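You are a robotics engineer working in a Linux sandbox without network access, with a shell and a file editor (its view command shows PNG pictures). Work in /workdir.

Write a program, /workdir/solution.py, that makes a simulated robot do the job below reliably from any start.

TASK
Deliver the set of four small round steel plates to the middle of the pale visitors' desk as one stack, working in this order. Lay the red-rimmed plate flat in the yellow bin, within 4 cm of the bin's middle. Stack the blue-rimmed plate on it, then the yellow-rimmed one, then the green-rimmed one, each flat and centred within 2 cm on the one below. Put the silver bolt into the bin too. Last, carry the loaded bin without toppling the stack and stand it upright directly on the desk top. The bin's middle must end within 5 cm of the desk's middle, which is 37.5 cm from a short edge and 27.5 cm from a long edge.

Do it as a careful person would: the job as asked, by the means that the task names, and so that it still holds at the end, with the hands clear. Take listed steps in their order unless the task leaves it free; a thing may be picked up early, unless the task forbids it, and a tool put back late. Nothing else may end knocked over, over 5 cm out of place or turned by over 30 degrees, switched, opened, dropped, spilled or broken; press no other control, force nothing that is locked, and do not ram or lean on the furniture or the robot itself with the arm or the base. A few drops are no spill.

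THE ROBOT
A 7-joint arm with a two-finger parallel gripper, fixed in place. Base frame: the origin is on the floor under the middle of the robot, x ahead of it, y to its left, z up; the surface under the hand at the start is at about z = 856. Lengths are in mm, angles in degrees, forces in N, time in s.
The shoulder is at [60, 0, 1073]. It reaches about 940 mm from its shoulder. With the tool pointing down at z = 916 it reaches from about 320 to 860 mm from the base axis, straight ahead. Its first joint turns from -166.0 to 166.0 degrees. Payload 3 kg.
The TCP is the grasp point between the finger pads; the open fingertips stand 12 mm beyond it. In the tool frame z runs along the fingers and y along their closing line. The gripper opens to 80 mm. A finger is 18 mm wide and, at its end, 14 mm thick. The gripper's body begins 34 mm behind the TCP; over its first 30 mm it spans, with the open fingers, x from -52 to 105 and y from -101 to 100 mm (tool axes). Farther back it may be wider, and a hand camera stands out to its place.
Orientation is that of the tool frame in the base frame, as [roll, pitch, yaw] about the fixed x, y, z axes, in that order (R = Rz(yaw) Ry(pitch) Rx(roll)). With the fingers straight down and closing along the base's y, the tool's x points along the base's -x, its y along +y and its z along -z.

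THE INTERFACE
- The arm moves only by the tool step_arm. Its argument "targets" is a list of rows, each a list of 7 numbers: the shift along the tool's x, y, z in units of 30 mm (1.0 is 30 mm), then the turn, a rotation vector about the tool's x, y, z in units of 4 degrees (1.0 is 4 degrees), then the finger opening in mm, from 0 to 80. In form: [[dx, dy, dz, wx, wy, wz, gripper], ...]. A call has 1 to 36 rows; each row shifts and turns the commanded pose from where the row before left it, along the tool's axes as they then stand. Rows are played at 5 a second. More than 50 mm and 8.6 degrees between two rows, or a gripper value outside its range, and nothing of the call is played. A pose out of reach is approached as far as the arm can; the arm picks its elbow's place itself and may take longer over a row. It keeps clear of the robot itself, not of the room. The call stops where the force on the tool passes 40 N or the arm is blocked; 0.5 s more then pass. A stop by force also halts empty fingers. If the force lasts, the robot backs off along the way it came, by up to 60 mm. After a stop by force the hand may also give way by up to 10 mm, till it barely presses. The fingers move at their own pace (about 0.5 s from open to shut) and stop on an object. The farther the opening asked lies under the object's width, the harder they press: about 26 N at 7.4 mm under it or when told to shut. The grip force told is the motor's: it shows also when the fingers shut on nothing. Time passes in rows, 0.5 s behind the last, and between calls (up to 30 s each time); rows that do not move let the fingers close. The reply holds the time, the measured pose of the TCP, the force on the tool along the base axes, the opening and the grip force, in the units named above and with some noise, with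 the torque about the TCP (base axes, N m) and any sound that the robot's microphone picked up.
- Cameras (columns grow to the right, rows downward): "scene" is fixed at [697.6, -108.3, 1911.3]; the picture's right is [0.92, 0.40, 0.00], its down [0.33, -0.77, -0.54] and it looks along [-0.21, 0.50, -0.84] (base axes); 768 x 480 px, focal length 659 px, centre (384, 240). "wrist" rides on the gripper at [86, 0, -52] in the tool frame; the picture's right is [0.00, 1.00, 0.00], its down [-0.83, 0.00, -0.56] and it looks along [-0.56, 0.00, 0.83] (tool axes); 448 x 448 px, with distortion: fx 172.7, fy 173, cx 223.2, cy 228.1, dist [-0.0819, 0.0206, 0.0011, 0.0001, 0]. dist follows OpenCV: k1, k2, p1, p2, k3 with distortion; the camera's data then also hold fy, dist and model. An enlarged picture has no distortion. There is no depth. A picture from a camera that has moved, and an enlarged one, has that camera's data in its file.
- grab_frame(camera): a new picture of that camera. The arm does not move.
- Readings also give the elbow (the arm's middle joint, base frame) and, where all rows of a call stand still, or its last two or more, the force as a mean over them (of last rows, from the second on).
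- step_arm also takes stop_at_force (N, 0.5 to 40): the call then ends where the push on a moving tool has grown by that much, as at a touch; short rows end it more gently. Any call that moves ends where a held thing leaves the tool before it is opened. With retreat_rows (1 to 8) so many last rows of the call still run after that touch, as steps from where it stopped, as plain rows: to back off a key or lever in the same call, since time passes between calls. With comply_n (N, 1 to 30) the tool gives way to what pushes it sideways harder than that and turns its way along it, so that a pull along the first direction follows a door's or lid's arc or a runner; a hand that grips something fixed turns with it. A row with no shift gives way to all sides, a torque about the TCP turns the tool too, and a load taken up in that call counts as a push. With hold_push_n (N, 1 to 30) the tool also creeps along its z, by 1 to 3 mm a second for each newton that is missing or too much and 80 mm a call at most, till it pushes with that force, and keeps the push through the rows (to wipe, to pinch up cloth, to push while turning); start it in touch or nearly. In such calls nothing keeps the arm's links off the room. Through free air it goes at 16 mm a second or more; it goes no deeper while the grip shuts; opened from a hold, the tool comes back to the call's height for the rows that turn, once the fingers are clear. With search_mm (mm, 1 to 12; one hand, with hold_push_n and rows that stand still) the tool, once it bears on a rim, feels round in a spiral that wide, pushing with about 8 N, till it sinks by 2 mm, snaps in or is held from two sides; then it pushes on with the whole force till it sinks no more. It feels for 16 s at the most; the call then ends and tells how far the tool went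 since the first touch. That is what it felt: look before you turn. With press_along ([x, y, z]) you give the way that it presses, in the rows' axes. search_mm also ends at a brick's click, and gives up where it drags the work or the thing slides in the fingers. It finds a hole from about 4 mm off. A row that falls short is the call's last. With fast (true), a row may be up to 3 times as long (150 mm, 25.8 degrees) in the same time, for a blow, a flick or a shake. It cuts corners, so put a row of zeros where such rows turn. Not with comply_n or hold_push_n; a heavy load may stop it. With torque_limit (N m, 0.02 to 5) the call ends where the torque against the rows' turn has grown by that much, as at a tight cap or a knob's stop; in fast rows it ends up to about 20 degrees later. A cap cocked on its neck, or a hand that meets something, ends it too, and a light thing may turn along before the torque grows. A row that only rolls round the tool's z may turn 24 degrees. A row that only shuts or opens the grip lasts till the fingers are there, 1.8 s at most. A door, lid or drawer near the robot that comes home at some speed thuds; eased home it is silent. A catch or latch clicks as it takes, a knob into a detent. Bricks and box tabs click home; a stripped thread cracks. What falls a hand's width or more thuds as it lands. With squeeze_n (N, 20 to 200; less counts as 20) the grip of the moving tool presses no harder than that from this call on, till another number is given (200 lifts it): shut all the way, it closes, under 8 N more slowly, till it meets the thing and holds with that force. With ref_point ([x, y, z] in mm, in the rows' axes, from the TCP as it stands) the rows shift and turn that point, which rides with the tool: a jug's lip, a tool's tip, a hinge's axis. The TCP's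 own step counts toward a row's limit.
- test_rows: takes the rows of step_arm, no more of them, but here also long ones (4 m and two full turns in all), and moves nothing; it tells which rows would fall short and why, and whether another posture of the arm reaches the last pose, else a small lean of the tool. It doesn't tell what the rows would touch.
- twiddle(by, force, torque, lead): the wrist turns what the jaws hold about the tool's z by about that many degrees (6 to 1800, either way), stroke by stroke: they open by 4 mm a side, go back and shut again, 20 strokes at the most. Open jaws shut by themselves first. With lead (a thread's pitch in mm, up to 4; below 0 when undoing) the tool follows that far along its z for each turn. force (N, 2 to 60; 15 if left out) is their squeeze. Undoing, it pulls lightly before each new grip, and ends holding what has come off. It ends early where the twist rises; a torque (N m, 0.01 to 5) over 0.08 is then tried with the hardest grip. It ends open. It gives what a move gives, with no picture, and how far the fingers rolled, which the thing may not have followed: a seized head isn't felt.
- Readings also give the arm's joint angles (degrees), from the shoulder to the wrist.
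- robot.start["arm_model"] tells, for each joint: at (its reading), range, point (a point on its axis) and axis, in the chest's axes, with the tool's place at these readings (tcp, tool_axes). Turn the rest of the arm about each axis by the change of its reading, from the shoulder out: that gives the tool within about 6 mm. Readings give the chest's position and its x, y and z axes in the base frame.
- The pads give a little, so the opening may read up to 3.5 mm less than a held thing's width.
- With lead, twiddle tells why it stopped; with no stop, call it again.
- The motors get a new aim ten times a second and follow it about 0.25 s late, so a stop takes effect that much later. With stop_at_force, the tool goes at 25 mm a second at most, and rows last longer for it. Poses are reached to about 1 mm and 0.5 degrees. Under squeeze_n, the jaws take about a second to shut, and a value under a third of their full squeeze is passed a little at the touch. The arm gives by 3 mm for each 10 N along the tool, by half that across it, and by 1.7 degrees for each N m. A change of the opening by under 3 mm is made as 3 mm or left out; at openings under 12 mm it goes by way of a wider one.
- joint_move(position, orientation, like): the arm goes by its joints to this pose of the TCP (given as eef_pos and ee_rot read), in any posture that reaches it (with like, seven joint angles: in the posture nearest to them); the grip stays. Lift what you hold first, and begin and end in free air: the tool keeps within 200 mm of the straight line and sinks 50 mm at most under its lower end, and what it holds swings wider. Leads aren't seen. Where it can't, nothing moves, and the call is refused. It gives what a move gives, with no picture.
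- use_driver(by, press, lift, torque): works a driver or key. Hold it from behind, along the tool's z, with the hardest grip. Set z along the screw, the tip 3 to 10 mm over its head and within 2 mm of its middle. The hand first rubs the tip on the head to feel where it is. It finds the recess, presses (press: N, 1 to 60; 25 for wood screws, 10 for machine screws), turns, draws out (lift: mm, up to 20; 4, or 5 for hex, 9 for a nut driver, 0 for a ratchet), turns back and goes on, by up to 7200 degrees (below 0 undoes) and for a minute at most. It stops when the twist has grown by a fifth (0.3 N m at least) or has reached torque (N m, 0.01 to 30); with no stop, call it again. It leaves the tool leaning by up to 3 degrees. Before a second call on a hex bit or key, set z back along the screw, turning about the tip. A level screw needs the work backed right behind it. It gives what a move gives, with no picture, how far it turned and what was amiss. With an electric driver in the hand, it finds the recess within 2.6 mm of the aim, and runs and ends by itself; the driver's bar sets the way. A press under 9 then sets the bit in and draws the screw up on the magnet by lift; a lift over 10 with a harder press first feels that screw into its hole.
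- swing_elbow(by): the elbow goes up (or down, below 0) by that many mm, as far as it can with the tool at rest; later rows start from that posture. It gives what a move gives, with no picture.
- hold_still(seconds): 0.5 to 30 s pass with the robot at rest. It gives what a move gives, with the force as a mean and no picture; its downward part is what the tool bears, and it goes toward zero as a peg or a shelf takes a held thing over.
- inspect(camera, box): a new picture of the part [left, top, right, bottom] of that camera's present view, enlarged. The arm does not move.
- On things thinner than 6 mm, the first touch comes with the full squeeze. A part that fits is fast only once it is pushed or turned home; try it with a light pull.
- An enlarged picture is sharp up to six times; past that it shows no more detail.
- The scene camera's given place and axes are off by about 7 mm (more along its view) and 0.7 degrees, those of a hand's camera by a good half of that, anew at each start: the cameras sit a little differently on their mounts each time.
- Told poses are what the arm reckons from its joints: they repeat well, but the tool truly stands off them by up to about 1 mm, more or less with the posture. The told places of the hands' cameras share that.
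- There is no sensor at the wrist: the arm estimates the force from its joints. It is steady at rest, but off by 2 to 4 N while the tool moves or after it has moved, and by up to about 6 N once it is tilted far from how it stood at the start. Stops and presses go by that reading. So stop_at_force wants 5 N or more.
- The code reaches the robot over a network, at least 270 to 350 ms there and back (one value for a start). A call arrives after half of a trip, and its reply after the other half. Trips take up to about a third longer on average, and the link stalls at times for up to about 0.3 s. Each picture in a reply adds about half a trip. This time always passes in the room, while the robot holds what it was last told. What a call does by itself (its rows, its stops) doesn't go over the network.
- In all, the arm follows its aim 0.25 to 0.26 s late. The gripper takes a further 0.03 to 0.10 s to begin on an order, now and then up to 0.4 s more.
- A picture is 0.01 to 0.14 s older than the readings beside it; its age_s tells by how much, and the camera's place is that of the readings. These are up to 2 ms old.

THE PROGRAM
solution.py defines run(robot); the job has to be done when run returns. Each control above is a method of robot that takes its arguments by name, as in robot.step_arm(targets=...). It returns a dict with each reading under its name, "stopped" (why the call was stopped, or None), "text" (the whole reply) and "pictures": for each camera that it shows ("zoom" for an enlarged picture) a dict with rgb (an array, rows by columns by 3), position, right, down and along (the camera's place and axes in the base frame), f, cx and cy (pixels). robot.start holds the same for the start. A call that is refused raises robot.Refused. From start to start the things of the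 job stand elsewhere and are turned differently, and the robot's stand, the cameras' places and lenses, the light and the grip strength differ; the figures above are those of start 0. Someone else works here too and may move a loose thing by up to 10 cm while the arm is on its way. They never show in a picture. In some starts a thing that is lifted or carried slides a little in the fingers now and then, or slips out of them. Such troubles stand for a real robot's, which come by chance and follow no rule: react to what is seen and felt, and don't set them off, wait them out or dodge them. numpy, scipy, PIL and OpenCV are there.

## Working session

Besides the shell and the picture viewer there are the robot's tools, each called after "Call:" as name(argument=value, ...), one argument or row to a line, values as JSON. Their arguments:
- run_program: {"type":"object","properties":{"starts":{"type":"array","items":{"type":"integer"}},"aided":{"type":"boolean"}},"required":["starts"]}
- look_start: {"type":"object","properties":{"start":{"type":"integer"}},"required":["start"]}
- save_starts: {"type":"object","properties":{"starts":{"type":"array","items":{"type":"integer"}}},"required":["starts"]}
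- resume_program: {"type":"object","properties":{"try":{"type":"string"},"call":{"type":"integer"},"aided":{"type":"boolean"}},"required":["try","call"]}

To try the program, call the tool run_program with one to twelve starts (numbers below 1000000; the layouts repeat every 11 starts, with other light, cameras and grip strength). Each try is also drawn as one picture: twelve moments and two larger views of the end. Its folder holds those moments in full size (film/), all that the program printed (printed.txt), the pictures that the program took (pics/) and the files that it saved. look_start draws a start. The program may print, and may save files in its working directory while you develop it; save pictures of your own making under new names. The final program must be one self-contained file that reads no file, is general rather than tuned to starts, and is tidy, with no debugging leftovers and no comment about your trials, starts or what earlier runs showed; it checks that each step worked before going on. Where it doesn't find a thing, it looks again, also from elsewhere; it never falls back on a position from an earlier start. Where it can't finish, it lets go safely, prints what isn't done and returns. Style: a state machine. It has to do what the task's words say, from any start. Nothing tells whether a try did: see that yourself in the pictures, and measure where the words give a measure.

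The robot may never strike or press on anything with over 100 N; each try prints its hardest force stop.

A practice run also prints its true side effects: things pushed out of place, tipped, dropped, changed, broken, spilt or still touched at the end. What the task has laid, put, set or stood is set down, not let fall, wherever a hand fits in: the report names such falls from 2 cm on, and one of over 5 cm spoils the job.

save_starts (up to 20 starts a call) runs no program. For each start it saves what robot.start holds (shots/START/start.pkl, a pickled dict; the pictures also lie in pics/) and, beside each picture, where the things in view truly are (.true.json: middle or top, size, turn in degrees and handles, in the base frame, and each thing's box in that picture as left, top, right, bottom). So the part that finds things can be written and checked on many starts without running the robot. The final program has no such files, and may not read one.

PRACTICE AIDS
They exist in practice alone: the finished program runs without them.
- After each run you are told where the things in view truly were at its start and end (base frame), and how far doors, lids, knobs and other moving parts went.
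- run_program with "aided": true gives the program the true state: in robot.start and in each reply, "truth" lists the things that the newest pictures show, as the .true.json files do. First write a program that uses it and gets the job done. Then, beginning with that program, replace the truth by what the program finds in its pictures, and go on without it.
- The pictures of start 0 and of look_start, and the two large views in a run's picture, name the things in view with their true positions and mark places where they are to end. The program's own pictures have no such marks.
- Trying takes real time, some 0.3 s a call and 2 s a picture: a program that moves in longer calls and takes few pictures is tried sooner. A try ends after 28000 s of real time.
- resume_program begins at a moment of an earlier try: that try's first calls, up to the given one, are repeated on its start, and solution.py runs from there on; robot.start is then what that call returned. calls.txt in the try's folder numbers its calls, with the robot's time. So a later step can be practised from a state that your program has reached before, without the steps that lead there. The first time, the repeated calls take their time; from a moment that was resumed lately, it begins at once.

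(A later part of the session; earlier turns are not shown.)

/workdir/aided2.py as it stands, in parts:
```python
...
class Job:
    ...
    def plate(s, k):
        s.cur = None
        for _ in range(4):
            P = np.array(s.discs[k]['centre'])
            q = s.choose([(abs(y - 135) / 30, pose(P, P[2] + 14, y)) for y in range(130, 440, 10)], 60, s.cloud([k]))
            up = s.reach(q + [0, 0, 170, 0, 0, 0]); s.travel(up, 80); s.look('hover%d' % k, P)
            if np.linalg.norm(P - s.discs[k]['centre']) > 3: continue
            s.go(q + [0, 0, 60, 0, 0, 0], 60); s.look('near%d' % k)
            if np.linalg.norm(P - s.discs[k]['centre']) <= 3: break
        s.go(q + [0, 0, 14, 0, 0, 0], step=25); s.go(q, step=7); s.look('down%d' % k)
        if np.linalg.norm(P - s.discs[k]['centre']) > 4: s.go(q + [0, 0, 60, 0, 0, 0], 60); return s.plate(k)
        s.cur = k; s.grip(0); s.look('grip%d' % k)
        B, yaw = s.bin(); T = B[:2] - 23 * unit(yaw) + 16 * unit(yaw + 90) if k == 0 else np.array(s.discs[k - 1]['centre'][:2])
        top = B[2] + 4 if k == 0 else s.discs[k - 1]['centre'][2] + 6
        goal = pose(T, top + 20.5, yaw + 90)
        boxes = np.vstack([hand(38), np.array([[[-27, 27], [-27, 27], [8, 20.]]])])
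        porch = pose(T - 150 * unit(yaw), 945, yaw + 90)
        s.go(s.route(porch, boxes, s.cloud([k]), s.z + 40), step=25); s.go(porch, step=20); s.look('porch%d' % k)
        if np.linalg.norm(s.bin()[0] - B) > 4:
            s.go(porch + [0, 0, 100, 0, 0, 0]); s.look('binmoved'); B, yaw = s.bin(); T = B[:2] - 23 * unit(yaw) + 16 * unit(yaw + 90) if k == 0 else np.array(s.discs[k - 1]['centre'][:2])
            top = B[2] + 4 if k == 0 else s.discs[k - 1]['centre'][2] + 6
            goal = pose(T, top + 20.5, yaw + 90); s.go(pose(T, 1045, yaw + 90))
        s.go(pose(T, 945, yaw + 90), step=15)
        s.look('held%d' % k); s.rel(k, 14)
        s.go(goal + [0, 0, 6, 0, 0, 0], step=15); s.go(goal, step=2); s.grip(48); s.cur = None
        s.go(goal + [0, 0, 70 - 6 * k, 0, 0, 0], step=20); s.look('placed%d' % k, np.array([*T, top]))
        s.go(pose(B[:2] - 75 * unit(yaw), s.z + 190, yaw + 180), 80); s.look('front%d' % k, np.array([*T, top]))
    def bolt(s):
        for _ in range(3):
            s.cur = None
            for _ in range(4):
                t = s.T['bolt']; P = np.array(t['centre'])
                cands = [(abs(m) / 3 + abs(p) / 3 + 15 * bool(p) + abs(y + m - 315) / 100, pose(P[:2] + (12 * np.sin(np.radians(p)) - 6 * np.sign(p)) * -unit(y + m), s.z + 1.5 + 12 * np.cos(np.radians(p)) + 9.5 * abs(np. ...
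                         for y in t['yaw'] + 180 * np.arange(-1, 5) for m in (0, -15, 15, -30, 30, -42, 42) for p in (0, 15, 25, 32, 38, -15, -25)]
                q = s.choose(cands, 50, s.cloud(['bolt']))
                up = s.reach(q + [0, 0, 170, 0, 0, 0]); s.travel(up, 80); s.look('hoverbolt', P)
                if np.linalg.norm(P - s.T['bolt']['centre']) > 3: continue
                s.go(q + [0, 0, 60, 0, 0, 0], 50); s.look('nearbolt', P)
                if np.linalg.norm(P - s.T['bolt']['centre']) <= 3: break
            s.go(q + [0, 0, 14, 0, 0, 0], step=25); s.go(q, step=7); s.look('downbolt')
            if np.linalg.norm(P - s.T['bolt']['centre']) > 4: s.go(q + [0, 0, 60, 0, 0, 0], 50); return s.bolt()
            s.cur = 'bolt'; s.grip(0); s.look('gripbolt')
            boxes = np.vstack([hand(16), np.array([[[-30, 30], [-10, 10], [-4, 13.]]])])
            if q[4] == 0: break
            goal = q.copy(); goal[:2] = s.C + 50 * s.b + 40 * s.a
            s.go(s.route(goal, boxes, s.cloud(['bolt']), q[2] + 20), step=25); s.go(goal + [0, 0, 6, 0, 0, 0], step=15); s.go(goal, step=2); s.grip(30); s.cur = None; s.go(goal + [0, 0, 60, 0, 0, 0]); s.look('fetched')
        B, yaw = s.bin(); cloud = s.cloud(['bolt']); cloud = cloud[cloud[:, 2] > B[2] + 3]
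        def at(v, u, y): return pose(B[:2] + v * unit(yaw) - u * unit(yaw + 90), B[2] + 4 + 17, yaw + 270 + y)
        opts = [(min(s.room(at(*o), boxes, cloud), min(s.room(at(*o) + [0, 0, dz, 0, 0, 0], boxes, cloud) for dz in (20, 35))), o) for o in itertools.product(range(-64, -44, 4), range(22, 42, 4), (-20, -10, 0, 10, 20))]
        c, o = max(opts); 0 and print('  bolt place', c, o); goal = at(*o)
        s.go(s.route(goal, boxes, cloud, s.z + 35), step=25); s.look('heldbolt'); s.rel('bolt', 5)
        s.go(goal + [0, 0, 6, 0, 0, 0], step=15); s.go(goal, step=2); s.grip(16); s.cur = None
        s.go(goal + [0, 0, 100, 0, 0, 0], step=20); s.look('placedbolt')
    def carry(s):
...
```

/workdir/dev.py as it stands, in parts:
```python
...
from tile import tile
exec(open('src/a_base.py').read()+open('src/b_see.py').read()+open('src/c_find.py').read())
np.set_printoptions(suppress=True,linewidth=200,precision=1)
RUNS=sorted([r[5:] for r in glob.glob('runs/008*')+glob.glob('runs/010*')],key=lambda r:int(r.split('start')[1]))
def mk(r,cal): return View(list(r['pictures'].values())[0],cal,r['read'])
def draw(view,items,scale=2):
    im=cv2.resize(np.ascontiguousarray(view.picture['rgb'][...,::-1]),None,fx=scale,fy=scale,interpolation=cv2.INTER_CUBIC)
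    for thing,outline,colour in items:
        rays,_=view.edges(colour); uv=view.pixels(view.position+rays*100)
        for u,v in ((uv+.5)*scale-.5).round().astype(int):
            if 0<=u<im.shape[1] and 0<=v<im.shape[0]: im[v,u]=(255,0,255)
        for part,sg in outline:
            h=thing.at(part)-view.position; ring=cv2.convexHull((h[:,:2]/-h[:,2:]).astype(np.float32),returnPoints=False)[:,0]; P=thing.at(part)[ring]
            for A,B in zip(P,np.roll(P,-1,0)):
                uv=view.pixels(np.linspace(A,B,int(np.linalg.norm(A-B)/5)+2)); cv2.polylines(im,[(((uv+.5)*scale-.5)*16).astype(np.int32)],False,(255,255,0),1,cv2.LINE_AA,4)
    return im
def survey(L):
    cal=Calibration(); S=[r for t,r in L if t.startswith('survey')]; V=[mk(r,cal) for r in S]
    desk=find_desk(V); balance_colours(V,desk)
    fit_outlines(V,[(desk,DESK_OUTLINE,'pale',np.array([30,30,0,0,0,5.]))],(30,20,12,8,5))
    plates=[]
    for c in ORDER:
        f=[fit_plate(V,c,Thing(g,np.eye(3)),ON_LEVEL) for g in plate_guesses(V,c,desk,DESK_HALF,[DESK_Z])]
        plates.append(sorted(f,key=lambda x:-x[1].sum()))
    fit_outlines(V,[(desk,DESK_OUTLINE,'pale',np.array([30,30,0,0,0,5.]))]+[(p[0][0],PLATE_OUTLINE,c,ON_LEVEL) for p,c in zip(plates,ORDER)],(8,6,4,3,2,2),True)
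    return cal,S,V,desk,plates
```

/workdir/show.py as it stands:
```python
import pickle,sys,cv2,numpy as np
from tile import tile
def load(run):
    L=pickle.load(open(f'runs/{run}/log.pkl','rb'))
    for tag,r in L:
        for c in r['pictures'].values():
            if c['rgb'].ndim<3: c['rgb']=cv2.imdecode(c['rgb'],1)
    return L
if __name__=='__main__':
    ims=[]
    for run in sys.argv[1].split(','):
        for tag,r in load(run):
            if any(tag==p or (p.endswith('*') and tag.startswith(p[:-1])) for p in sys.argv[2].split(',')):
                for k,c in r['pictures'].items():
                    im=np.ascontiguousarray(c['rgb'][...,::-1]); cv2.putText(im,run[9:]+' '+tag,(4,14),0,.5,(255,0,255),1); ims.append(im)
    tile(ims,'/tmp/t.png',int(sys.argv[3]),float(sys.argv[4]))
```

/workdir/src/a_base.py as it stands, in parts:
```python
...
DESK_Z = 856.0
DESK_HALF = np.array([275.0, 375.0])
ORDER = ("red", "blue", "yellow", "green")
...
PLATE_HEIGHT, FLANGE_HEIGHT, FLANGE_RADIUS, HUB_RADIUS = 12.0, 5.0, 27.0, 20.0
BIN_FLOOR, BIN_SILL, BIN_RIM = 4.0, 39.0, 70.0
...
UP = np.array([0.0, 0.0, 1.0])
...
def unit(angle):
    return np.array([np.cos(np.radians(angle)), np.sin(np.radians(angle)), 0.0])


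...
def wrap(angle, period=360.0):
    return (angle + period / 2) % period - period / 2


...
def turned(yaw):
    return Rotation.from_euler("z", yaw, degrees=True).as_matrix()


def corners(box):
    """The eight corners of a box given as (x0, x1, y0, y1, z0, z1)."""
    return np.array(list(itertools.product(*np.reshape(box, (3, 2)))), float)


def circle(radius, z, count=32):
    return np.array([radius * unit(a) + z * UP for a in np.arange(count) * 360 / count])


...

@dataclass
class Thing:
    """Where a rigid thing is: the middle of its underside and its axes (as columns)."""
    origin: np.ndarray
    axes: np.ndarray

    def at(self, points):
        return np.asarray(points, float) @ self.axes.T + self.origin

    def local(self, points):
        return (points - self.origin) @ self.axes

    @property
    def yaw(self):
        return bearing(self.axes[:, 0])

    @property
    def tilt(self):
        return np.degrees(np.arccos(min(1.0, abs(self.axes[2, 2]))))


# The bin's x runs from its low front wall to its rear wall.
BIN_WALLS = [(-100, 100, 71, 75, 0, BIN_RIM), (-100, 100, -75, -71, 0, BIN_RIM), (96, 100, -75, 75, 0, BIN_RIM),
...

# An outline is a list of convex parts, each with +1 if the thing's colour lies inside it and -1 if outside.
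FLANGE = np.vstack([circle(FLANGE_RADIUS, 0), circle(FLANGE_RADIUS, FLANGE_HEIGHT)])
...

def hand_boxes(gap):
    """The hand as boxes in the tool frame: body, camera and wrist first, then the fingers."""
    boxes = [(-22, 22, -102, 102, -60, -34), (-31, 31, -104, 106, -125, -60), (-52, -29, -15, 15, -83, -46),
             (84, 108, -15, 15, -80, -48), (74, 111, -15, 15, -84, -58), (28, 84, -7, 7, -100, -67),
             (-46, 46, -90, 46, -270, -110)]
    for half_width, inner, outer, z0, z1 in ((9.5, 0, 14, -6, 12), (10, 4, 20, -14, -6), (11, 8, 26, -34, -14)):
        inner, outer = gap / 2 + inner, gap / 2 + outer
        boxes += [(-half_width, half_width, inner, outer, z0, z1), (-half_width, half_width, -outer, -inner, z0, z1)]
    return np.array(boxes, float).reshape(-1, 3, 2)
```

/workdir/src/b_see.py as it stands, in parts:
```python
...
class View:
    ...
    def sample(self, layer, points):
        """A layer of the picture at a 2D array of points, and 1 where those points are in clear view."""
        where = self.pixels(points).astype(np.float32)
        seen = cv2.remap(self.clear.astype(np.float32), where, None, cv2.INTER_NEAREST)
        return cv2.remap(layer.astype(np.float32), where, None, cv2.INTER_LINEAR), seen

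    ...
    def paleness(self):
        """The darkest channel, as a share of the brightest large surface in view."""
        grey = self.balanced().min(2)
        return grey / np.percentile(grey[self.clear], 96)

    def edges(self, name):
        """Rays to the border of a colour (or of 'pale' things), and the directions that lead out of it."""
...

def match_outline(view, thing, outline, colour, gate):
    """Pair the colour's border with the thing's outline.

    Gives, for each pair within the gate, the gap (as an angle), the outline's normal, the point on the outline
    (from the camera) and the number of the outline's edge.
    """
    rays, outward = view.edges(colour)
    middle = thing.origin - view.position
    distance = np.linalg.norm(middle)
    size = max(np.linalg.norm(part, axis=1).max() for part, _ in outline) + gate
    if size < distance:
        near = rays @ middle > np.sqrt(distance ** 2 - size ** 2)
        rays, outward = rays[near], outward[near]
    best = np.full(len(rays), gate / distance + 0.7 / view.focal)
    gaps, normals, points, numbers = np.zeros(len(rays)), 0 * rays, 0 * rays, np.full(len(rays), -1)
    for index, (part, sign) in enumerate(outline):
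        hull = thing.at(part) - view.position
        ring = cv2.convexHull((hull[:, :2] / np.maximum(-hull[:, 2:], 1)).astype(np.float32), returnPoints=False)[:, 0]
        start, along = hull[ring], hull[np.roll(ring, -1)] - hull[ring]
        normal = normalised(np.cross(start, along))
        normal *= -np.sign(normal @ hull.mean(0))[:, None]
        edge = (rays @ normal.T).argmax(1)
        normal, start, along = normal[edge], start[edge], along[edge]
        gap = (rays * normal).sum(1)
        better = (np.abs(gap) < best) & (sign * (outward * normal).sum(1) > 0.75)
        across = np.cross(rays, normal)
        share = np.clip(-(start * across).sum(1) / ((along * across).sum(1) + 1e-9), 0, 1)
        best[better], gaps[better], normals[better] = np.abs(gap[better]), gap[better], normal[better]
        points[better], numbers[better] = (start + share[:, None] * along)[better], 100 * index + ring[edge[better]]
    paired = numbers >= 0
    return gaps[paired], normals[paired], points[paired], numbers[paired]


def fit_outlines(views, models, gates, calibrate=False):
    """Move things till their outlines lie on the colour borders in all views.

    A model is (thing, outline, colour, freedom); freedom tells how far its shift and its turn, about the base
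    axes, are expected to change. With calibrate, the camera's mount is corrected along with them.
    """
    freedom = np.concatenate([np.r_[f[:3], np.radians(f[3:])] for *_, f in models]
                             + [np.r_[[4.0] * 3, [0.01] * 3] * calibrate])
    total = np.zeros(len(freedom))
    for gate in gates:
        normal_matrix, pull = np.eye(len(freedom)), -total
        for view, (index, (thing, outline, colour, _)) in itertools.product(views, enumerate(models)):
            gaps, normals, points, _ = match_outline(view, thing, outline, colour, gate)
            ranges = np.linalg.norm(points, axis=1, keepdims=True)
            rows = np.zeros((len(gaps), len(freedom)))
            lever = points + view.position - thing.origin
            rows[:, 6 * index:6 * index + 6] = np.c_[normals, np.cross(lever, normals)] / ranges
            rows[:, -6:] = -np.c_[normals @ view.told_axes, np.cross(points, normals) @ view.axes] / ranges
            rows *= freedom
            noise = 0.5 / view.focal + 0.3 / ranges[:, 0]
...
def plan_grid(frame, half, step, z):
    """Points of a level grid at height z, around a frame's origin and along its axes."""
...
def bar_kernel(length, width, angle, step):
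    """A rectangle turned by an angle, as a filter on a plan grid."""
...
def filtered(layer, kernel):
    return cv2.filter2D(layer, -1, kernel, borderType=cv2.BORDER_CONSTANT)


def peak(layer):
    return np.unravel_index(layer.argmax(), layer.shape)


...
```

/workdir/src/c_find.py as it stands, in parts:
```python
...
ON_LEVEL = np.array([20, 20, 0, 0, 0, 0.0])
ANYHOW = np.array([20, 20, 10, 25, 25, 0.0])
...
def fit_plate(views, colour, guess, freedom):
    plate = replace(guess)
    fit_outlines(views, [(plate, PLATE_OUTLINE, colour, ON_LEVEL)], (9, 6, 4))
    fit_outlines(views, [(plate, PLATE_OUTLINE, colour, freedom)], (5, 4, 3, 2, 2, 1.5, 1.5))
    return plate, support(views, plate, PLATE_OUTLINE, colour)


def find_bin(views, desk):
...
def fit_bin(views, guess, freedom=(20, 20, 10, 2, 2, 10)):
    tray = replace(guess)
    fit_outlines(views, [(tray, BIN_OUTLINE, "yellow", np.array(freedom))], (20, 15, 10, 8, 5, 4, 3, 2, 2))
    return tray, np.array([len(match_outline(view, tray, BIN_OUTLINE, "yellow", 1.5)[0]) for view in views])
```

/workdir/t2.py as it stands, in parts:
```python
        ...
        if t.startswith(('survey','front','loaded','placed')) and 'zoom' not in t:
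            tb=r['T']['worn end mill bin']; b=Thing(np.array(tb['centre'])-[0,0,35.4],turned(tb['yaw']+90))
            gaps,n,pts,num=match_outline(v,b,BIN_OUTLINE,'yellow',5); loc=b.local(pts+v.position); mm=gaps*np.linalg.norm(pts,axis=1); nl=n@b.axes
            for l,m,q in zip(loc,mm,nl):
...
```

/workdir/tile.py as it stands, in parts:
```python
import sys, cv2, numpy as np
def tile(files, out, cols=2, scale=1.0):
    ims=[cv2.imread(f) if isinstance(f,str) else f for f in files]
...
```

```bash
cd /workdir; python3 - <<'E'
s=open('src/a_base.py').read()
old=s[s.index("# An outline is"):s.index("def hand_boxes")]
s=s.replace(old,'''
@dataclass
class Outline:
    """The look of a thing: convex parts, each with +1 if the colour lies inside it and -1 if outside."""
    colour: str
    parts: list
    lowest: float = -1.0   # borders below this height of the thing aren't trusted


FLANGE = np.vstack([circle(FLANGE_RADIUS, 0), circle(FLANGE_RADIUS, FLANGE_HEIGHT)])
HUB = np.vstack([circle(HUB_RADIUS, FLANGE_HEIGHT), circle(HUB_RADIUS, PLATE_HEIGHT)])
OUTLINES = {colour: Outline(colour, [(FLANGE, 1), (HUB, -1), (HUB[32:], -1)]) for colour in ORDER}
OUTLINES["desk"] = Outline("pale", [(corners((-275, 275, -375, 375, 0, 0))[::2], 1)])
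OUTLINES["bin"] = Outline("yellow", [
    (np.array([(x, y, top) for x, y in path] + [(0.98 * x, 0.97 * y, 0) for x, y in path]), 1) for path, top in (
        ([(-100, 62), (-100, 70), (-95, 75), (95, 75), (100, 70)], BIN_RIM),
        ([(-100, -62), (-100, -70), (-95, -75), (95, -75), (100, -70)], BIN_RIM),
        ([(95, 75), (100, 70), (100, -70), (95, -75)], BIN_RIM),
        ([(-100, 70), (-100, -70)], BIN_SILL))], lowest=15.0)


''')
open('src/a_base.py','w').write(s)
s=open('src/b_see.py').read()
s=s.replace("def match_outline(view, thing, outline, colour, gate):","def match_outline(view, thing, outline, gate):").replace("view.edges(colour)\n    middle","view.edges(outline.colour)\n    middle")
s=s.replace("for part, _ in outline)","for part, _ in outline.parts)").replace("in enumerate(outline):","in enumerate(outline.parts):")
s=s.replace("    paired = numbers >= 0\n","    paired = (numbers >= 0) & (thing.local(points + view.position)[:, 2] > outline.lowest)\n")
s=s.replace("(thing, outline, colour, freedom)","(thing, outline, freedom)").replace("(thing, outline, colour, _)","(thing, outline, _)").replace("thing, outline, colour, gate)","thing, outline, gate)")
open('src/b_see.py','w').write(s)
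s=open('src/c_find.py').read()
s=s.replace("thing, outline, colour","thing, outline").replace("PLATE_OUTLINE, colour","OUTLINES[colour]").replace('BIN_OUTLINE, "yellow"','OUTLINES["bin"]')
open('src/c_find.py','w').write(s)
for f in ('dev.py','t1.py'):
    s=open(f).read()
    s=s.replace("DESK_OUTLINE,'pale'","OUTLINES['desk']").replace("PLATE_OUTLINE,c","OUTLINES[c]").replace("BIN_OUTLINE,'yellow'","OUTLINES['bin']").replace("for thing,outline,colour in items:","for thing,outline in items:").replace("view.edges(colour)","view.edges(outline.colour)").replace("in outline:","in outline.parts:")
    open(f,'w').write(s)
E
cat > t3.py <<'E'
from dev import *
import collections
E=collections.defaultdict(list); ims=[]
for run in RUNS:
    L=load(run); cal,S,V,desk,plates=survey(L)
    b=max(find_bin(V,desk),key=lambda x:x[1].sum())[0]; tb=S[-1]['T']['worn end mill bin']; E['bin survey'].append(np.r_[b.at([0,0,35])-tb['centre'],b.yaw-45,b.tilt])
    ent=[(t,r,mk(r,cal)) for t,r in L if 'read' in r]; byt={}
    for t,r,v in ent:
        byt[t]=v; R=Rotation.from_euler('xyz',r['read']['ee_rot'],degrees=True).as_matrix(); tb=r['T']['worn end mill bin']; B=Thing(np.array(tb['centre'])-[0,0,35],turned(tb['yaw']+90))
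        p=t.rstrip('0123')
        if p in ('front','porch','held','placed','heldbolt','placedbolt','loaded','end','wall','lifted','carried'):
            g=replace(B); g.origin=g.origin+[4,-3,0]; f,s=fit_bin([v],g,(20,20,1,.5,.5,5) if p not in('lifted','carried') else (10,10,10,4,4,4)); E['bin '+p].append(np.r_[B.local(f.origin),f.yaw-B.yaw,f.tilt,s])
        if p in ('grip','held','porch'):
            k=int(t[-1]); c=np.array(r['discs'][k]['centre'])-[0,0,6]
            if np.linalg.norm(c-r['read']['eef_pos'])>25: continue
            f,s=fit_plate([v],ORDER[k],Thing(np.array(r['read']['eef_pos'])-[0,0,20],np.eye(3)),np.array([5,5,3,10,10,0])); E['hand '+p].append(np.r_[(f.origin-c)@R,((f.origin-r['read']['eef_pos'])@R)[1],f.tilt,s])
        if t.startswith('front') and t.endswith('zoom'):
            k=int(t[5]); c=np.array(r['discs'][k]['centre'])-[0,0,6]
            if c[2]<870: continue
            for name,vs in (('front',[byt[t[:6]]]),('frontzoom',[v]),('placed',[byt['placed%d'%k]]),('both',[v,byt['placed%d'%k]])):
                f,s=fit_plate(vs,ORDER[k],Thing(c+[3,3,0],np.eye(3)),ANYHOW); E['stack %s %s'%(name,'yellow' if k==2 else '')].append(np.r_[f.origin-c,f.tilt,s.mean()])
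for p in sorted(E): print(p,len(E[p]),*np.percentile(E[p],[0,10,50,90,100],axis=0).T)
E
python3 t3.py
```

```text
bin carried 11 [-11.1  -2.2   1.8  18.4  45.2] [-20.3  -6.3  -1.1   0.9  18.7] [-8.3 -1.1  1.5 17.  17.3] [-18.8 -10.9  -0.1   3.6   5.3] [1.4 1.8 4.7 6.4 6.8] [ 14.  30. 140. 378. 382.]
bin end 11 [-0.6 -0.6  0.   1.   1.3] [-2.  -1.7  0.3  1.   2.1] [-2.6 -1.9 -1.3 -0.8 -0.7] [-0.7 -0.7 -0.3 -0.2 -0.1] [0.  0.  0.1 0.2 0.3] [406. 419. 433. 442. 444.]
bin front 53 [-1.8 -0.6  0.4  1.4  1.8] [-2.  -1.4 -0.4  0.8  1.5] [-1.9 -1.7 -0.9 -0.2  0. ] [-0.7 -0.4 -0.2  0.1  0.1] [0.  0.1 0.3 0.5 0.7] [391. 403. 443. 466. 477.]
bin held 53 [-1.1 -0.5  0.7  2.   3.1] [-4.9 -2.  -0.1  1.   1.4] [-1.8 -1.3 -0.6  0.   0.4] [-3.  -1.1 -0.5 -0.2  0. ] [0.  0.1 0.3 0.8 1.8] [  0.  423.2 474.  564.4 612. ]
bin heldbolt 11 [-2.  -1.3  0.1  1.1  1.3] [-2.  -1.3 -0.3  1.   1.2] [-3.6 -1.1 -0.3 -0.   0.2] [0.  0.1 0.5 0.8 0.8] [0.1 0.2 0.6 1.1 2. ] [207. 310. 398. 461. 464.]
bin lifted 11 [-7.7 -4.2 -0.7 17.2 17.8] [-12.6  -6.4   1.9   6.1   6.6] [-0.2  1.9 15.  21.9 22.5] [-20.8  -6.4  -0.2   0.8   0.9] [ 2.3  2.8  5.7 16.3 19.4] [ 21.  63. 240. 356. 420.]
bin loaded 11 [-1.5 -0.5  0.7  1.3  1.5] [-1.5 -1.5 -0.   0.8  1.3] [-1.9 -1.6 -1.1 -0.3 -0. ] [-0.4 -0.4 -0.   0.1  0.1] [0.2 0.2 0.3 0.5 0.6] [378. 410. 460. 462. 464.]
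bin placed 53 [-0.8 -0.6  0.5  1.4  3.4] [-5.3 -2.  -0.5  0.7  1.7] [-1.8 -1.2 -0.7 -0.1  0.1] [-1.2 -1.  -0.5 -0.2  0.7] [0.  0.3 0.5 0.7 0.9] [ 31. 520. 557. 613. 641.]
bin placedbolt 11 [-1.7 -1.4 -0.   1.   1.3] [-2.5 -2.1 -0.3  1.1  1.2] [-1.4 -1.3 -0.8 -0.3  0.3] [0.2 0.3 0.5 0.7 0.7] [0.1 0.1 0.2 0.4 0.4] [458. 477. 496. 541. 546.]
bin porch 44 [-18.6  -2.   17.1  29.2  33.2] [-21.4 -15.5   3.1  60.7  65.6] [-1.  -0.7 -0.   0.   0.1] [-8.2 -4.8  2.1 32.6 34.4] [0.  0.  0.9 3.3 4.5] [ 22.   23.3  79.  108.2 159. ]
bin survey 15 [-0.5 -0.4  0.6  1.4  2.3] [-3.5 -3.2 -1.   0.7  1.3] [-3.  -2.5 -1.7 -1.  -0.5] [-0.4 -0.3  0.1  0.3  0.3] [0.4 0.4 0.7 1.  1.1]
bin wall 11 [-2.6 -2.4 -0.4  0.3  0.6] [-5.2 -4.8 -1.6  0.9  1.1] [-3.  -1.9 -0.9  0.3  0.5] [-0.3  0.1  0.6  3.4  3.4] [0.  0.1 0.8 2.3 2.7] [411. 452. 524. 678. 726.]
hand grip 63 [-4.2 -3.  -1.5  0.1  2.1] [-2.  -0.8  0.1  1.   1.5] [-6.7 -2.9 -0.1  2.8  8. ] [-1.7 -0.9 -0.1  0.8  1.6] [ 0.7  1.4  3.4  7.4 15.8] [15. 18. 21. 25. 29.]
hand held 51 [-5.7 -2.9 -1.   1.1  1.8] [-2.4 -0.8  0.2  1.3  2.2] [-5.3 -1.6  0.   4.8 11.3] [-2.4 -0.8 -0.1  0.9  1.8] [ 0.3  0.6  2.5 13.4 17.2] [18. 20. 23. 29. 34.]
hand porch 43 [-3.1 -1.8 -0.5  0.4  4.6] [-1.5 -0.6  0.4  1.   2.1] [-7.5 -5.8 -0.1  1.7  2.1] [-1.4 -0.3  0.4  1.1  1.9] [ 0.3  1.   3.1 12.7 16.9] [17. 19. 22. 25. 28.]
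stack both  38 [-0.7 -0.4  0.1  0.9  1.2] [-2.  -1.   0.2  1.1  1.7] [-3.4 -1.7 -0.7  0.3  1.3] [1.1 1.4 2.3 3.8 4.6] [46.  50.4 58.  63.7 65.5]
stack both yellow 11 [-0.7 -0.7  0.   1.3  1.4] [-1.2 -1.  -0.7  1.   1.3] [-1.5 -1.1 -0.1  0.5  0.5] [0.1 0.2 0.5 0.7 1. ] [41.5 43.  44.  46.5 46.5]
stack front  38 [-1.8 -1.   2.3  3.6  4.4] [-3.  -1.3  2.5  4.8  5.6] [-10.1  -8.3  -5.5   1.3   2.4] [0.4 0.9 3.2 4.5 5.4] [28. 33. 49. 53. 53.]
stack front yellow 11 [-1.   0.3  3.   4.4  4.6] [0.3 1.1 3.4 5.3 6. ] [-9.2 -9.2 -7.2 -1.7 -0.3] [0.6 1.4 5.4 7.4 7.5] [39. 39. 42. 43. 44.]
stack frontzoom  38 [-0.6  0.4  1.1  2.5  3.3] [-1.1  0.2  1.8  3.6  3.9] [-5.5 -4.5 -3.2 -2.2 -1.5] [0.2 0.4 0.9 2.9 3.4] [41. 56. 60. 68. 68.]
stack frontzoom yellow 11 [-1.3 -1.   0.   1.   1.1] [-1.7 -1.2 -0.9  0.9  1.3] [-0.7 -0.7  0.3  0.8  0.8] [0.3 0.3 0.4 0.5 0.6] [43. 44. 44. 45. 46.]
stack placed  38 [-0.7 -0.1  1.1  2.   3.1] [-3.2 -2.3 -0.7  0.7  1.2] [-4.6 -3.6 -2.3  0.5  0.9] [0.4 0.9 2.9 4.3 5.1] [45.  49.  54.5 60.  66. ]
stack placed yellow 11 [0.5 0.7 1.5 2.7 3.3] [-2.8 -1.9 -1.4 -0.3  0.9] [-2.9 -2.7 -2.2 -1.6 -0. ] [0.4 1.2 3.4 3.8 5. ] [40. 40. 43. 46. 48.]
```

```bash
cd /workdir; cat > t4.py <<'E'
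from dev import *
ims=[]; import collections; G=collections.defaultdict(list)
for run in RUNS:
    L=load(run); cal,S,V,desk,plates=survey(L)
    for t,r in L:
        if t.startswith('hover') and t.endswith('zoom') and t[5]!='b':
            v=mk(r,cal); k=int(t[5]); c=np.array(r['discs'][k]['centre'])-[0,0,6]; f,s=fit_plate([v],ORDER[k],Thing(c,np.eye(3)),ON_LEVEL)
            gaps,n,pts,num=match_outline(v,f,OUTLINES[ORDER[k]],1.5); loc=f.local(pts+v.position); mm=gaps*np.linalg.norm(pts,axis=1)
            for l,m,q in zip(loc,mm,num): G[(q//100>0,round(l[2]))].append(m)
    c=np.array(S[-1]['T']['bolt']['centre']); grid=plan_grid(Thing(c,np.eye(3)),(60,60),.6,862)
    vs=V+[mk(r,cal) for t,r in L if t in('hoverbolt','hoverbolt_zoom','nearbolt','downbolt')][:4]
    row=[v.sample(v.picture['rgb'][...,::-1],grid)[0].astype(np.uint8) for v in vs]; ims+=row+[row[0]*0]*(8-len(row))
tile(ims,'/tmp/t.png',8,.7)
for k in sorted(G):
    if len(G[k])>500: print(k,len(G[k]),np.percentile(G[k],[10,50,90]).round(2).tolist())
E
python3 t4.py
```

```text
(np.False_, 0) 19951 [-0.65, -0.33, -0.09]
(np.False_, 5) 26906 [-0.5, -0.31, -0.06]
(np.True_, 12) 34367 [-0.03, 0.1, 0.2]
```

View /tmp/t.png

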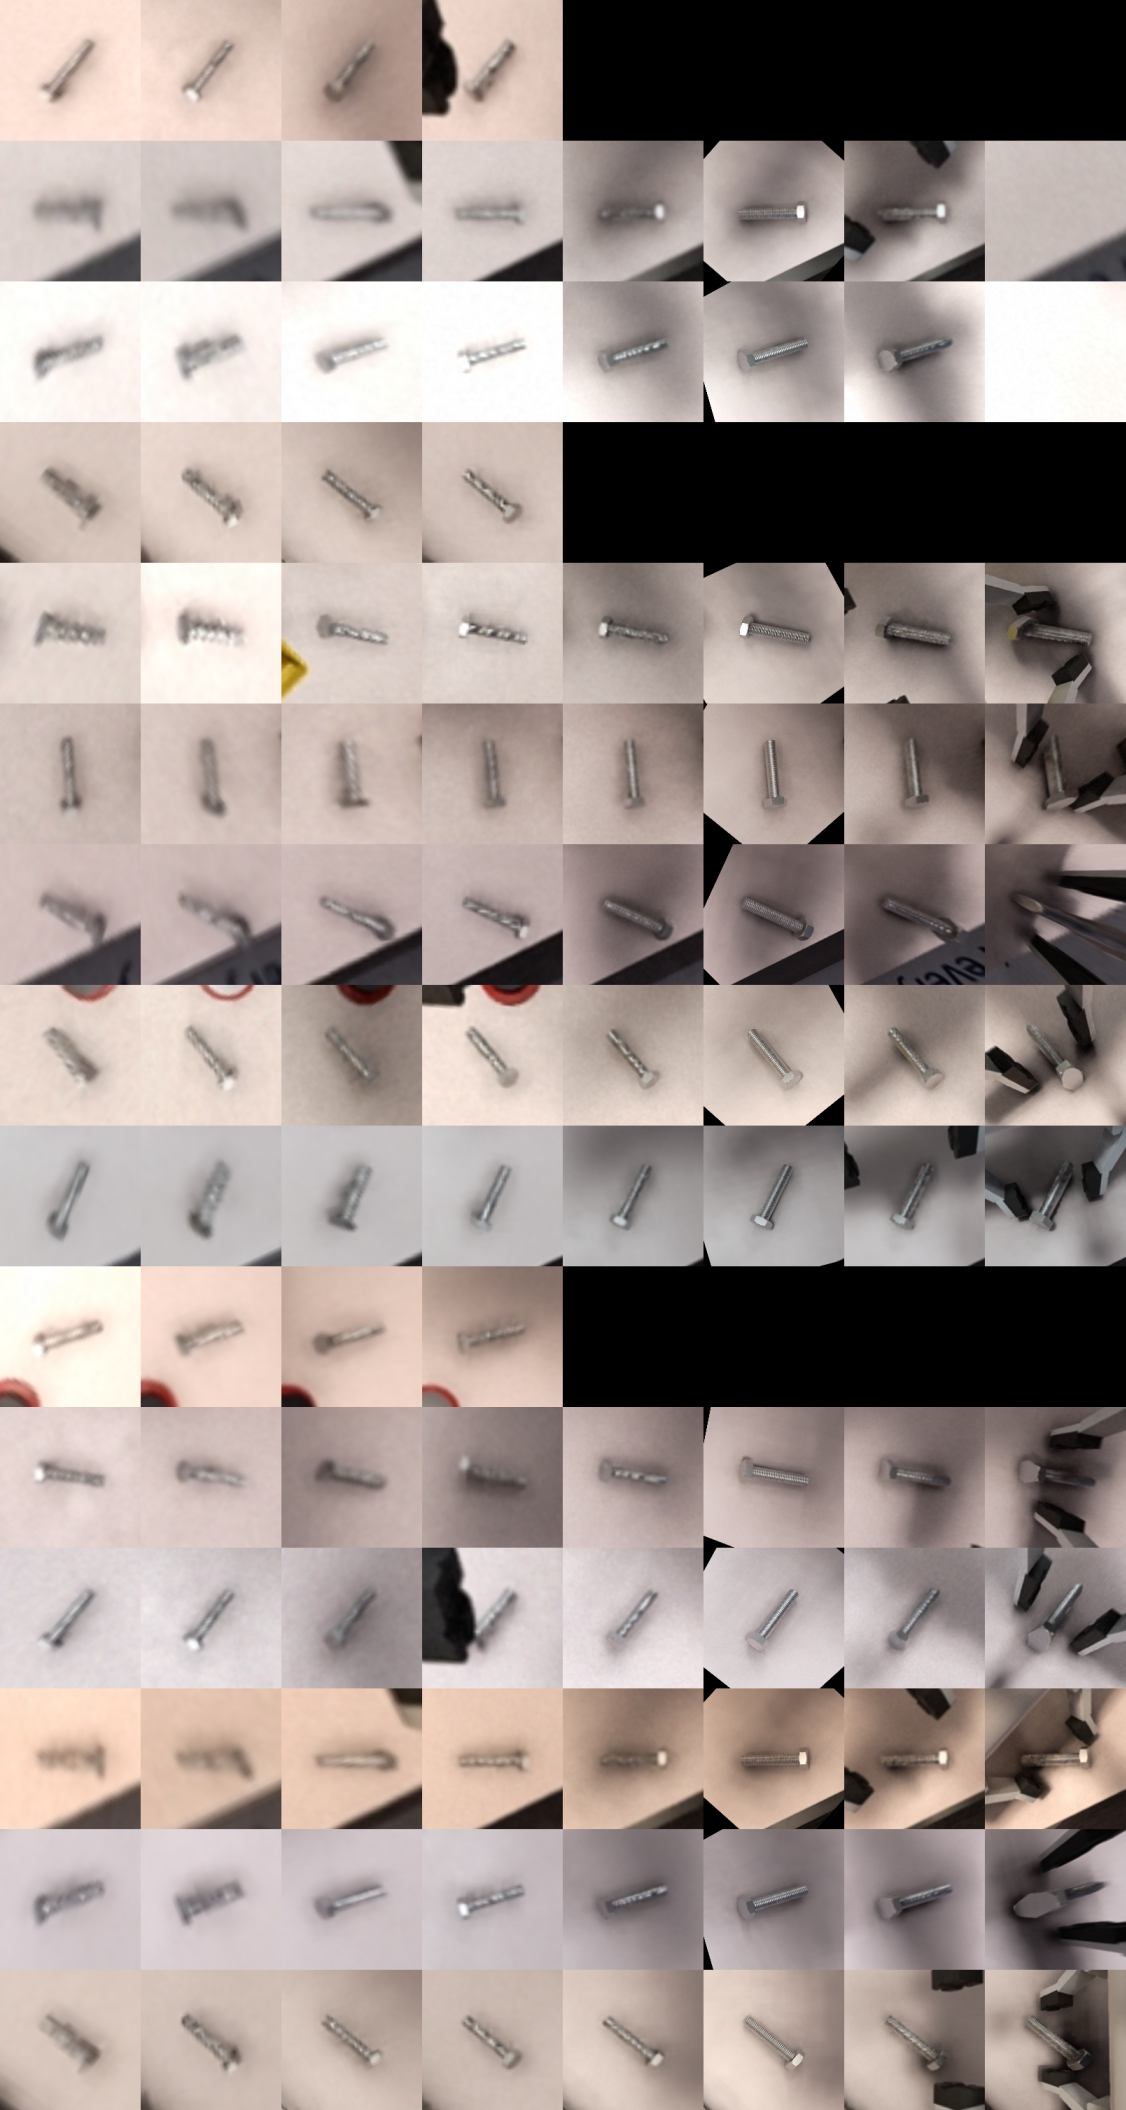

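```bash
cd /workdir; cat > src/d_bolt.py <<'E'


def bolt_match(views, frame, half, step, angles, level, allowed=None):
    """The place, turn and score of the bar that stands out best from plain ground at that level."""
    grid = plan_grid(frame, half, step, level + 6)
    contrasts = []
    for view in views:
        pale, seen = view.sample(view.paleness(), grid)
        if seen.any():
            grey = np.where(seen > 0, pale, np.median(pale[seen > 0]))
            grey = np.clip(200 + 80 * np.log(grey + 0.1), 0, 255).astype(np.uint8)
            contrast = np.abs(grey - cv2.medianBlur(grey, 2 * int(18 / step) + 1).astype(np.float32))
            contrasts.append(np.ma.masked_where(seen == 0, np.clip((contrast - 2) / 10, 0, 1)))
    if not contrasts:
        return None, 0.0
    contrast = np.ma.median(np.ma.array(contrasts), 0).filled(0).astype(np.float32)
    scores = []
    for angle in angles:
        bar, near, far = (bar_kernel(*size, angle, step) for size in ((58, 11), (62, 22), (80, 40)))
        score = filtered(contrast, bar / bar.sum())
        scores.append(score - 1.5 * (filtered(contrast, far) - filtered(contrast, near)) / (far.sum() - near.sum()))
    scores = np.array(scores) * (1 if allowed is None else allowed(grid))
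    turn, *cell = peak(scores)
    return Thing(grid[tuple(cell)] - 6 * UP, turned(frame.yaw + angles[turn])), scores.max()


def find_bolt(views, frame, half, level, allowed=None):
    bolt, score = bolt_match(views, frame, half, 2.5, np.arange(0, 180, 10), level, allowed)
    if bolt is None:
        return None, 0
    return bolt_match(views, bolt, (55, 35), 0.7, np.arange(-12, 13, 2), level)
E
cat >> dev.py <<'E'
exec(open('src/d_bolt.py').read())
E
cat > t5.py <<'E'
from dev import *
import collections
E=collections.defaultdict(list)
def err(f,s,t):
    B=Thing(np.array(t['centre']),turned(t['yaw'])); return np.r_[B.local(f.origin)[:2],wrap(f.yaw-B.yaw,180),100*s] if f is not None else np.zeros(4)+99
for run in RUNS:
    L=load(run); cal,S,V,desk,plates=survey(L); t=S[-1]['T']['bolt']; t0=time.time()
    ins=lambda g:(np.abs(desk.local(g)[...,:2])<DESK_HALF-5).all(-1)
    f,s=find_bolt(V,desk,DESK_HALF,DESK_Z,ins); _,s2=find_bolt(V,desk,DESK_HALF,DESK_Z,lambda g:ins(g)&(np.linalg.norm((g-t['centre'])[...,:2],axis=-1)>50))
    print(run[9:],err(f,s,t),round(s2,2),round(time.time()-t0,1))
    for tag,r in L:
        if 'bolt' in tag and tag[:4] in('hove','near','down') or tag.startswith(('loaded','end','placedbolt')):
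            v=mk(r,cal); t=r['T']['bolt']; c=np.array(t['centre']); lev=c[2]-9
            f,s=find_bolt([v],Thing(c+[5,5,0],np.eye(3)),(70,70),lev); E[tag].append(err(f,s,t))
for p in sorted(E): print(p,len(E[p]),*np.percentile(E[p],[0,10,50,90,100],axis=0).T)
E
python3 t5.py
```

```text
0 [-372.3 -260.8  -15.8   83.2] 0.83 1.0
1 [232.9 147.4  37.   66.3] 0.66 1.0
2 [-1.3  0.5  2.3 88. ] 0.72 0.9
3 [-1.2  1.4  1.3 89.8] 0.78 0.9
4 [ 0.5  2.8 -1.  84.1] 0.73 0.9
5 [-1.6  1.1  1.2 79.9] 0.7 1.0
6 [ -83.4 -301.6   49.4   67.9] 0.68 1.0
7 [-0.5  0.1  0.8 86.5] 0.73 1.0
8 [179.1 -21.9 -38.9  77.8] 0.78 0.9
9 [182.  -41.4  13.   75.1] 0.75 1.0
10 [ -60.9 -450.3   47.    81.1] 0.81 1.0
11 [-0.1 -2.1  2.3 85.2] 0.86 1.0
12 [224.7 151.   40.1  67. ] 0.67 1.0
13 [-1.1  1.2  4.2 85.9] 0.73 1.0
14 [-0.7  0.2  3.1 84. ] 0.76 1.0
downbolt 15 [-50.1 -34.2   1.5  37.   60.6] [-79.3 -73.1 -11.7  39.4  60.8] [-89.  -52.6 -46.   80.8  89. ] [45.4 46.6 62.8 78.9 79.5]
end 11 [-48.4 -47.2 -32.8  42.3  79. ] [-64.  -62.8   0.6  29.2  66.7] [-90. -90. -12.  82.  88.] [32.7 34.4 56.4 64.7 67.9]
end_zoom 11 [-38.4 -37.3 -30.5  37.7  43.4] [-70.3 -69.  -65.3  62.8  65.3] [ 6. 86. 86. 88. 88.] [70.5 86.5 88.7 89.4 89.5]
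hoverbolt 19 [-8.1 -3.6 -1.4  0.8  2.9] [-3.6 -2.5  0.7  2.8 50. ] [-3.  -0.4  2.   4.8 55. ] [31.8 50.1 65.8 76.4 80.5]
hoverbolt_zoom 19 [-38.6 -34.1  -2.6   0.4   2.2] [-3.5 -2.6  1.3 18.4 53.6] [-4.   0.   3.  46.2 51. ] [52.5 59.  68.4 74.5 75.5]
loaded 11 [-78.8 -74.7  10.1  70.1  78.3] [-72.3 -61.3  21.3  74.4  74.8] [-90. -88.   6.  78.  84.] [31.1 38.2 58.7 76.4 83.8]
loaded_zoom 11 [-6.7 -6.1  0.2  9.6 37.4] [-2.8 -0.8  3.5  5.1 70.3] [-90.   0.   6.   8.   9.] [47.3 55.2 61.5 69.9 85.7]
nearbolt 19 [-46.4 -35.9  -1.6  11.4  50.8] [-63.4 -16.2  -1.1  44.3  58.8] [-37.  -10.2   5.   33.8  82. ] [38.5 41.4 52.1 61.9 68.9]
nearbolt_zoom 19 [-52.7 -42.1  -2.   44.5  56.2] [-78.4 -56.8  -0.   58.1  65.1] [-87.  -69.2  -4.   39.2  89. ] [29.8 40.6 51.8 75.5 85. ]
placedbolt 11 [-59.  -52.1  -4.8  61.6  61.6] [-60.7 -57.8  49.1  55.9  58.2] [-90. -90. -34.   4.   8.] [42.9 43.5 48.3 61.8 73.6]
```

```bash
cd /workdir; cat > src/d_bolt.py <<'E'


def bolt_guesses(views, frame, half, level, allowed, count=4):
    """The likeliest places for a small bar that stands out from plain ground."""
    grid = plan_grid(frame, half, 2.5, level + 6)
    contrasts = []
    for view in views:
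        pale, seen = view.sample(view.paleness(), grid)
        grey = np.clip(200 + 80 * np.log(np.where(seen > 0, pale, 0.8) + 0.1), 0, 255).astype(np.uint8)
        contrast = np.abs(grey - cv2.medianBlur(grey, 15).astype(np.float32))
        contrasts.append(np.ma.masked_where(seen == 0, np.clip((contrast - 2) / 10, 0, 1)))
    contrast = np.ma.median(np.ma.array(contrasts), 0).filled(0).astype(np.float32) * allowed(grid)
    scores = np.zeros_like(contrast)
    for angle in range(0, 180, 15):
        bar, near, far = (bar_kernel(*size, angle, 2.5) for size in ((58, 11), (62, 22), (80, 40)))
        around = (filtered(contrast, far) - filtered(contrast, near)) / (far.sum() - near.sum())
        scores = np.maximum(scores, filtered(contrast, bar / bar.sum()) - 1.5 * around)
    guesses = []
    while len(guesses) < count and scores.max() > 0.2:
        guesses.append(grid[peak(scores)] - 6 * UP)
        scores[np.linalg.norm((grid - guesses[-1])[..., :2], axis=-1) < 35] = 0
    return guesses


def fit_bolt(view, guess):
    """The bolt by its thread, in an enlarged picture; its x axis points to the head."""
    step = 0.35
    grid = plan_grid(Thing(guess, np.eye(3)), (56, 56), step, guess[2] + 8)
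    grey, seen = view.sample(np.log(view.picture["rgb"].mean(2) + 25), grid)
    ripple = np.abs(cv2.GaussianBlur(grey, (0, 0), 0.7) - cv2.GaussianBlur(grey, (0, 0), 1.6))
    ripple = cv2.blur(ripple, (4, 4))[::2, ::2] * cv2.erode(seen, np.ones((9, 9)))[::2, ::2]
    grid, step = grid[::2, ::2], 2 * step
    plain = np.median(ripple[ripple > 0]) if ripple.any() else 1.0
    rough = np.clip((ripple - 1.5 * plain) / (plain + 0.008), 0, 1).astype(np.float32)
    thread = cv2.medianBlur(cv2.medianBlur(rough, 5), 5)
    size, around = (50, 9), (60, 20)
    scores = np.array([filtered(thread, 2.0 * np.pad(a, (len(b) - len(a)) // 2) / a.sum() - b / a.sum() * 0.5) / 1.5
                       for a, b in ((bar_kernel(*size, angle, step), bar_kernel(*around, angle, step)) for angle in range(0, 180, 3))])
    turn, *cell = peak(scores)
    shank = Thing(grid[tuple(cell)] - 8 * UP, turned(3.0 * turn))
    x, y, _ = np.moveaxis(shank.local(grid), -1, 0)
    ends = [rough[(np.abs(side * x - 27) < 10) & (np.abs(np.abs(y) - 9) < 3)].sum() for side in (1, -1)]
    yaw = shank.yaw + 180 * np.argmax(ends)
    return Thing(shank.origin + 3 * unit(yaw), turned(yaw)), scores.max(), rough, thread, ends
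E
cat > t5.py <<'E'
from dev import *
import collections
E=collections.defaultdict(list); ims=[]
def err(f,s,t):
    B=Thing(np.array(t['centre']),turned(t['yaw'])); return np.r_[B.local(f.origin)[:2],wrap(f.yaw-B.yaw),100*s] if f is not None else np.zeros(4)+99
for run in RUNS:
    L=load(run); cal,S,V,desk,plates=survey(L); t=S[-1]['T']['bolt']; t0=time.time()
    for tag,r in L:
        if tag.endswith('zoom') and ('bolt' in tag or tag.startswith(('loaded','end'))):
            v=mk(r,cal); t=r['T']['bolt']; c=np.array(t['centre'])-[0,0,9]; t0=time.time()
            f,s,rough,thread,ends=fit_bolt(v,c+[5,5,0]); print(run[9:],tag,err(f,s,t),np.round(ends),round(time.time()-t0,2))
            ims.append(cv2.merge([(rough*255).astype(np.uint8),(thread*255).astype(np.uint8),(thread*255).astype(np.uint8)]))
        elif tag.endswith('zoom') and tag[:5] in ('hover','front'):
            v=mk(r,cal); c=np.array(r['discs'][int(tag[5])]['centre'])-[0,0,6]; E[tag[:5]].append(fit_bolt(v,c)[1]*100)
for p in sorted(E): print(p,len(E[p]),np.percentile(E[p],[0,10,50,90,100]))
tile(ims,'/tmp/t.png',10,1)
E
python3 t5.py
```

```text
1 hoverbolt_zoom [   1.9    3.4 -178.    83.1] [107.  17.] 0.17
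1 nearbolt_zoom [  1.9   3.6 179.   80.3] [174.  21.] 0.17
1 hoverbolt_zoom [  1.4   1.4 177.   78.2] [172.  11.] 0.16
1 nearbolt_zoom [   1.8   -0.4 -177.    75.6] [211.  19.] 0.14
1 loaded_zoom [   2.    -1.8 -179.    77.7] [185.  27.] 0.15
1 end_zoom [   1.9   -1.1 -180.    84.6] [154.   7.] 0.16
2 hoverbolt_zoom [   2.    -0.9 -178.    82.4] [ 13. 106.] 0.17
2 nearbolt_zoom [  1.    1.1 176.   75.4] [  7. 150.] 0.24
2 hoverbolt_zoom [  1.5   0.1 180.   82.2] [  8. 148.] 0.22
2 nearbolt_zoom [   3.5   -0.6 -177.    79.4] [ 16. 164.] 0.18
2 loaded_zoom [   0.    -1.3 -175.    70.5] [189. 200.] 0.17
2 end_zoom [   2.5    0.4 -170.    69.7] [131. 197.] 0.16
4 hoverbolt_zoom [   4.8    0.8 -176.    78. ] [ 19. 189.] 0.17
4 nearbolt_zoom [   5.6    0.1 -173.    72.5] [ 38. 207.] 0.18
4 hoverbolt_zoom [   3.     0.8 -180.    84.1] [  8. 104.] 0.16
4 nearbolt_zoom [   3.9   -0.7 -177.    80.7] [ 10. 135.] 0.16
4 loaded_zoom [   2.5   -0.9 -173.    70. ] [164. 169.] 0.17
4 end_zoom [ 9.6  0.3  3.  69.6] [239. 205.] 0.16
5 hoverbolt_zoom [   0.5    1.8 -180.    83.8] [125.   9.] 0.17
5 nearbolt_zoom [  0.5   2.7 177.   78.6] [133.  19.] 0.17
5 loaded_zoom [ 1.   2.2  7.  75.1] [185.  82.] 0.16
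5 end_zoom [ 0.9  2.3  9.  69.6] [193. 103.] 0.16
6 hoverbolt_zoom [   0.3    0.7 -176.    78.4] [203.  16.] 0.16
6 nearbolt_zoom [   4.7   -0.4 -176.    75.8] [167.  20.] 0.16
6 hoverbolt_zoom [  0.3   1.2 176.   77.5] [181.  22.] 0.15
6 nearbolt_zoom [  -0.6   -0.6 -175.    76.4] [206.  18.] 0.16
6 loaded_zoom [  1.4   2.8 178.   73.3] [279.  43.] 0.15
6 end_zoom [   0.4   -1.3 -174.    75.7] [170.  26.] 0.16
7 hoverbolt_zoom [   0.6    2.4 -180.    84.6] [109.   8.] 0.17
7 nearbolt_zoom [  2.1   2.2 177.   80.9] [138.   9.] 0.17
7 loaded_zoom [ 4.4  7.4  1.  71.6] [125. 125.] 0.18
7 end_zoom [   3.9    2.8 -171.    73.6] [102. 153.] 0.17
8 hoverbolt_zoom [   2.    -2.6 -174.    75.4] [ 27. 222.] 0.16
8 nearbolt_zoom [   1.7   -3.5 -174.    73.4] [ 30. 194.] 0.16
8 hoverbolt_zoom [   1.6   -1.5 -176.    81. ] [195.  15.] 0.17
8 nearbolt_zoom [   4.    -0.5 -179.    79.8] [198.   2.] 0.16
8 loaded_zoom [   1.5   -1.8 -176.    68.6] [164. 207.] 0.17
8 end_zoom [   3.9    6.4 -179.    70.9] [197. 213.] 0.18
10 hoverbolt_zoom [  1.7   2.3 179.   83.9] [ 16. 119.] 0.16
10 nearbolt_zoom [  -1.     0.9 -178.    77.9] [ 19. 132.] 0.17
10 loaded_zoom [ 5.5  0.6  4.  72.4] [132. 106.] 0.16
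10 end_zoom [   4.6    6.  -180.    71. ] [114. 183.] 0.17
11 hoverbolt_zoom [   1.8   -1.8 -178.    88.1] [ 8. 87.] 0.16
11 nearbolt_zoom [   2.3   -1.4 -178.    83.4] [ 10. 105.] 0.15
11 loaded_zoom [ -2.    1.  178.   74.3] [119. 124.] 0.16
11 end_zoom [   3.7    1.3 -170.    71.7] [ 47. 171.] 0.15
12 hoverbolt_zoom [   0.4    2.2 -180.    84.7] [135.   6.] 0.16
12 nearbolt_zoom [   0.4    2.2 -180.    80.3] [178.  19.] 0.17
12 hoverbolt_zoom [  0.3   0.5 179.   79. ] [167.  11.] 0.16
12 nearbolt_zoom [  0.3   0.6 176.   75.6] [203.  43.] 0.16
12 loaded_zoom [   0.5   -1.3 -179.    83.5] [109.  11.] 0.16
12 end_zoom [  -0.1    2.5 -180.    89.6] [67.  5.] 0.15
13 hoverbolt_zoom [   2.    -0.9 -178.    78.6] [ 13. 156.] 0.15
13 nearbolt_zoom [  2.6   1.4 176.   75.2] [  5. 167.] 0.15
13 hoverbolt_zoom [  1.7   0.8 180.   80.2] [ 18. 150.] 0.15
13 nearbolt_zoom [   3.9    0.8 -177.    77.8] [  4. 165.] 0.15
13 loaded_zoom [ 7.   0.1  4.  68.2] [237. 226.] 0.16
13 end_zoom [   1.9    0.7 -171.    67.8] [178. 193.] 0.15
14 hoverbolt_zoom [   2.9    1.5 -178.    80.4] [185.   9.] 0.16
14 nearbolt_zoom [   3.9    1.4 -178.    79. ] [236.  10.] 0.16
front 53 [ 0.  47.7 55.8 60.2 63.7]
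hover 72 [39.8 42.9 46.4 54.5 82.8]
```

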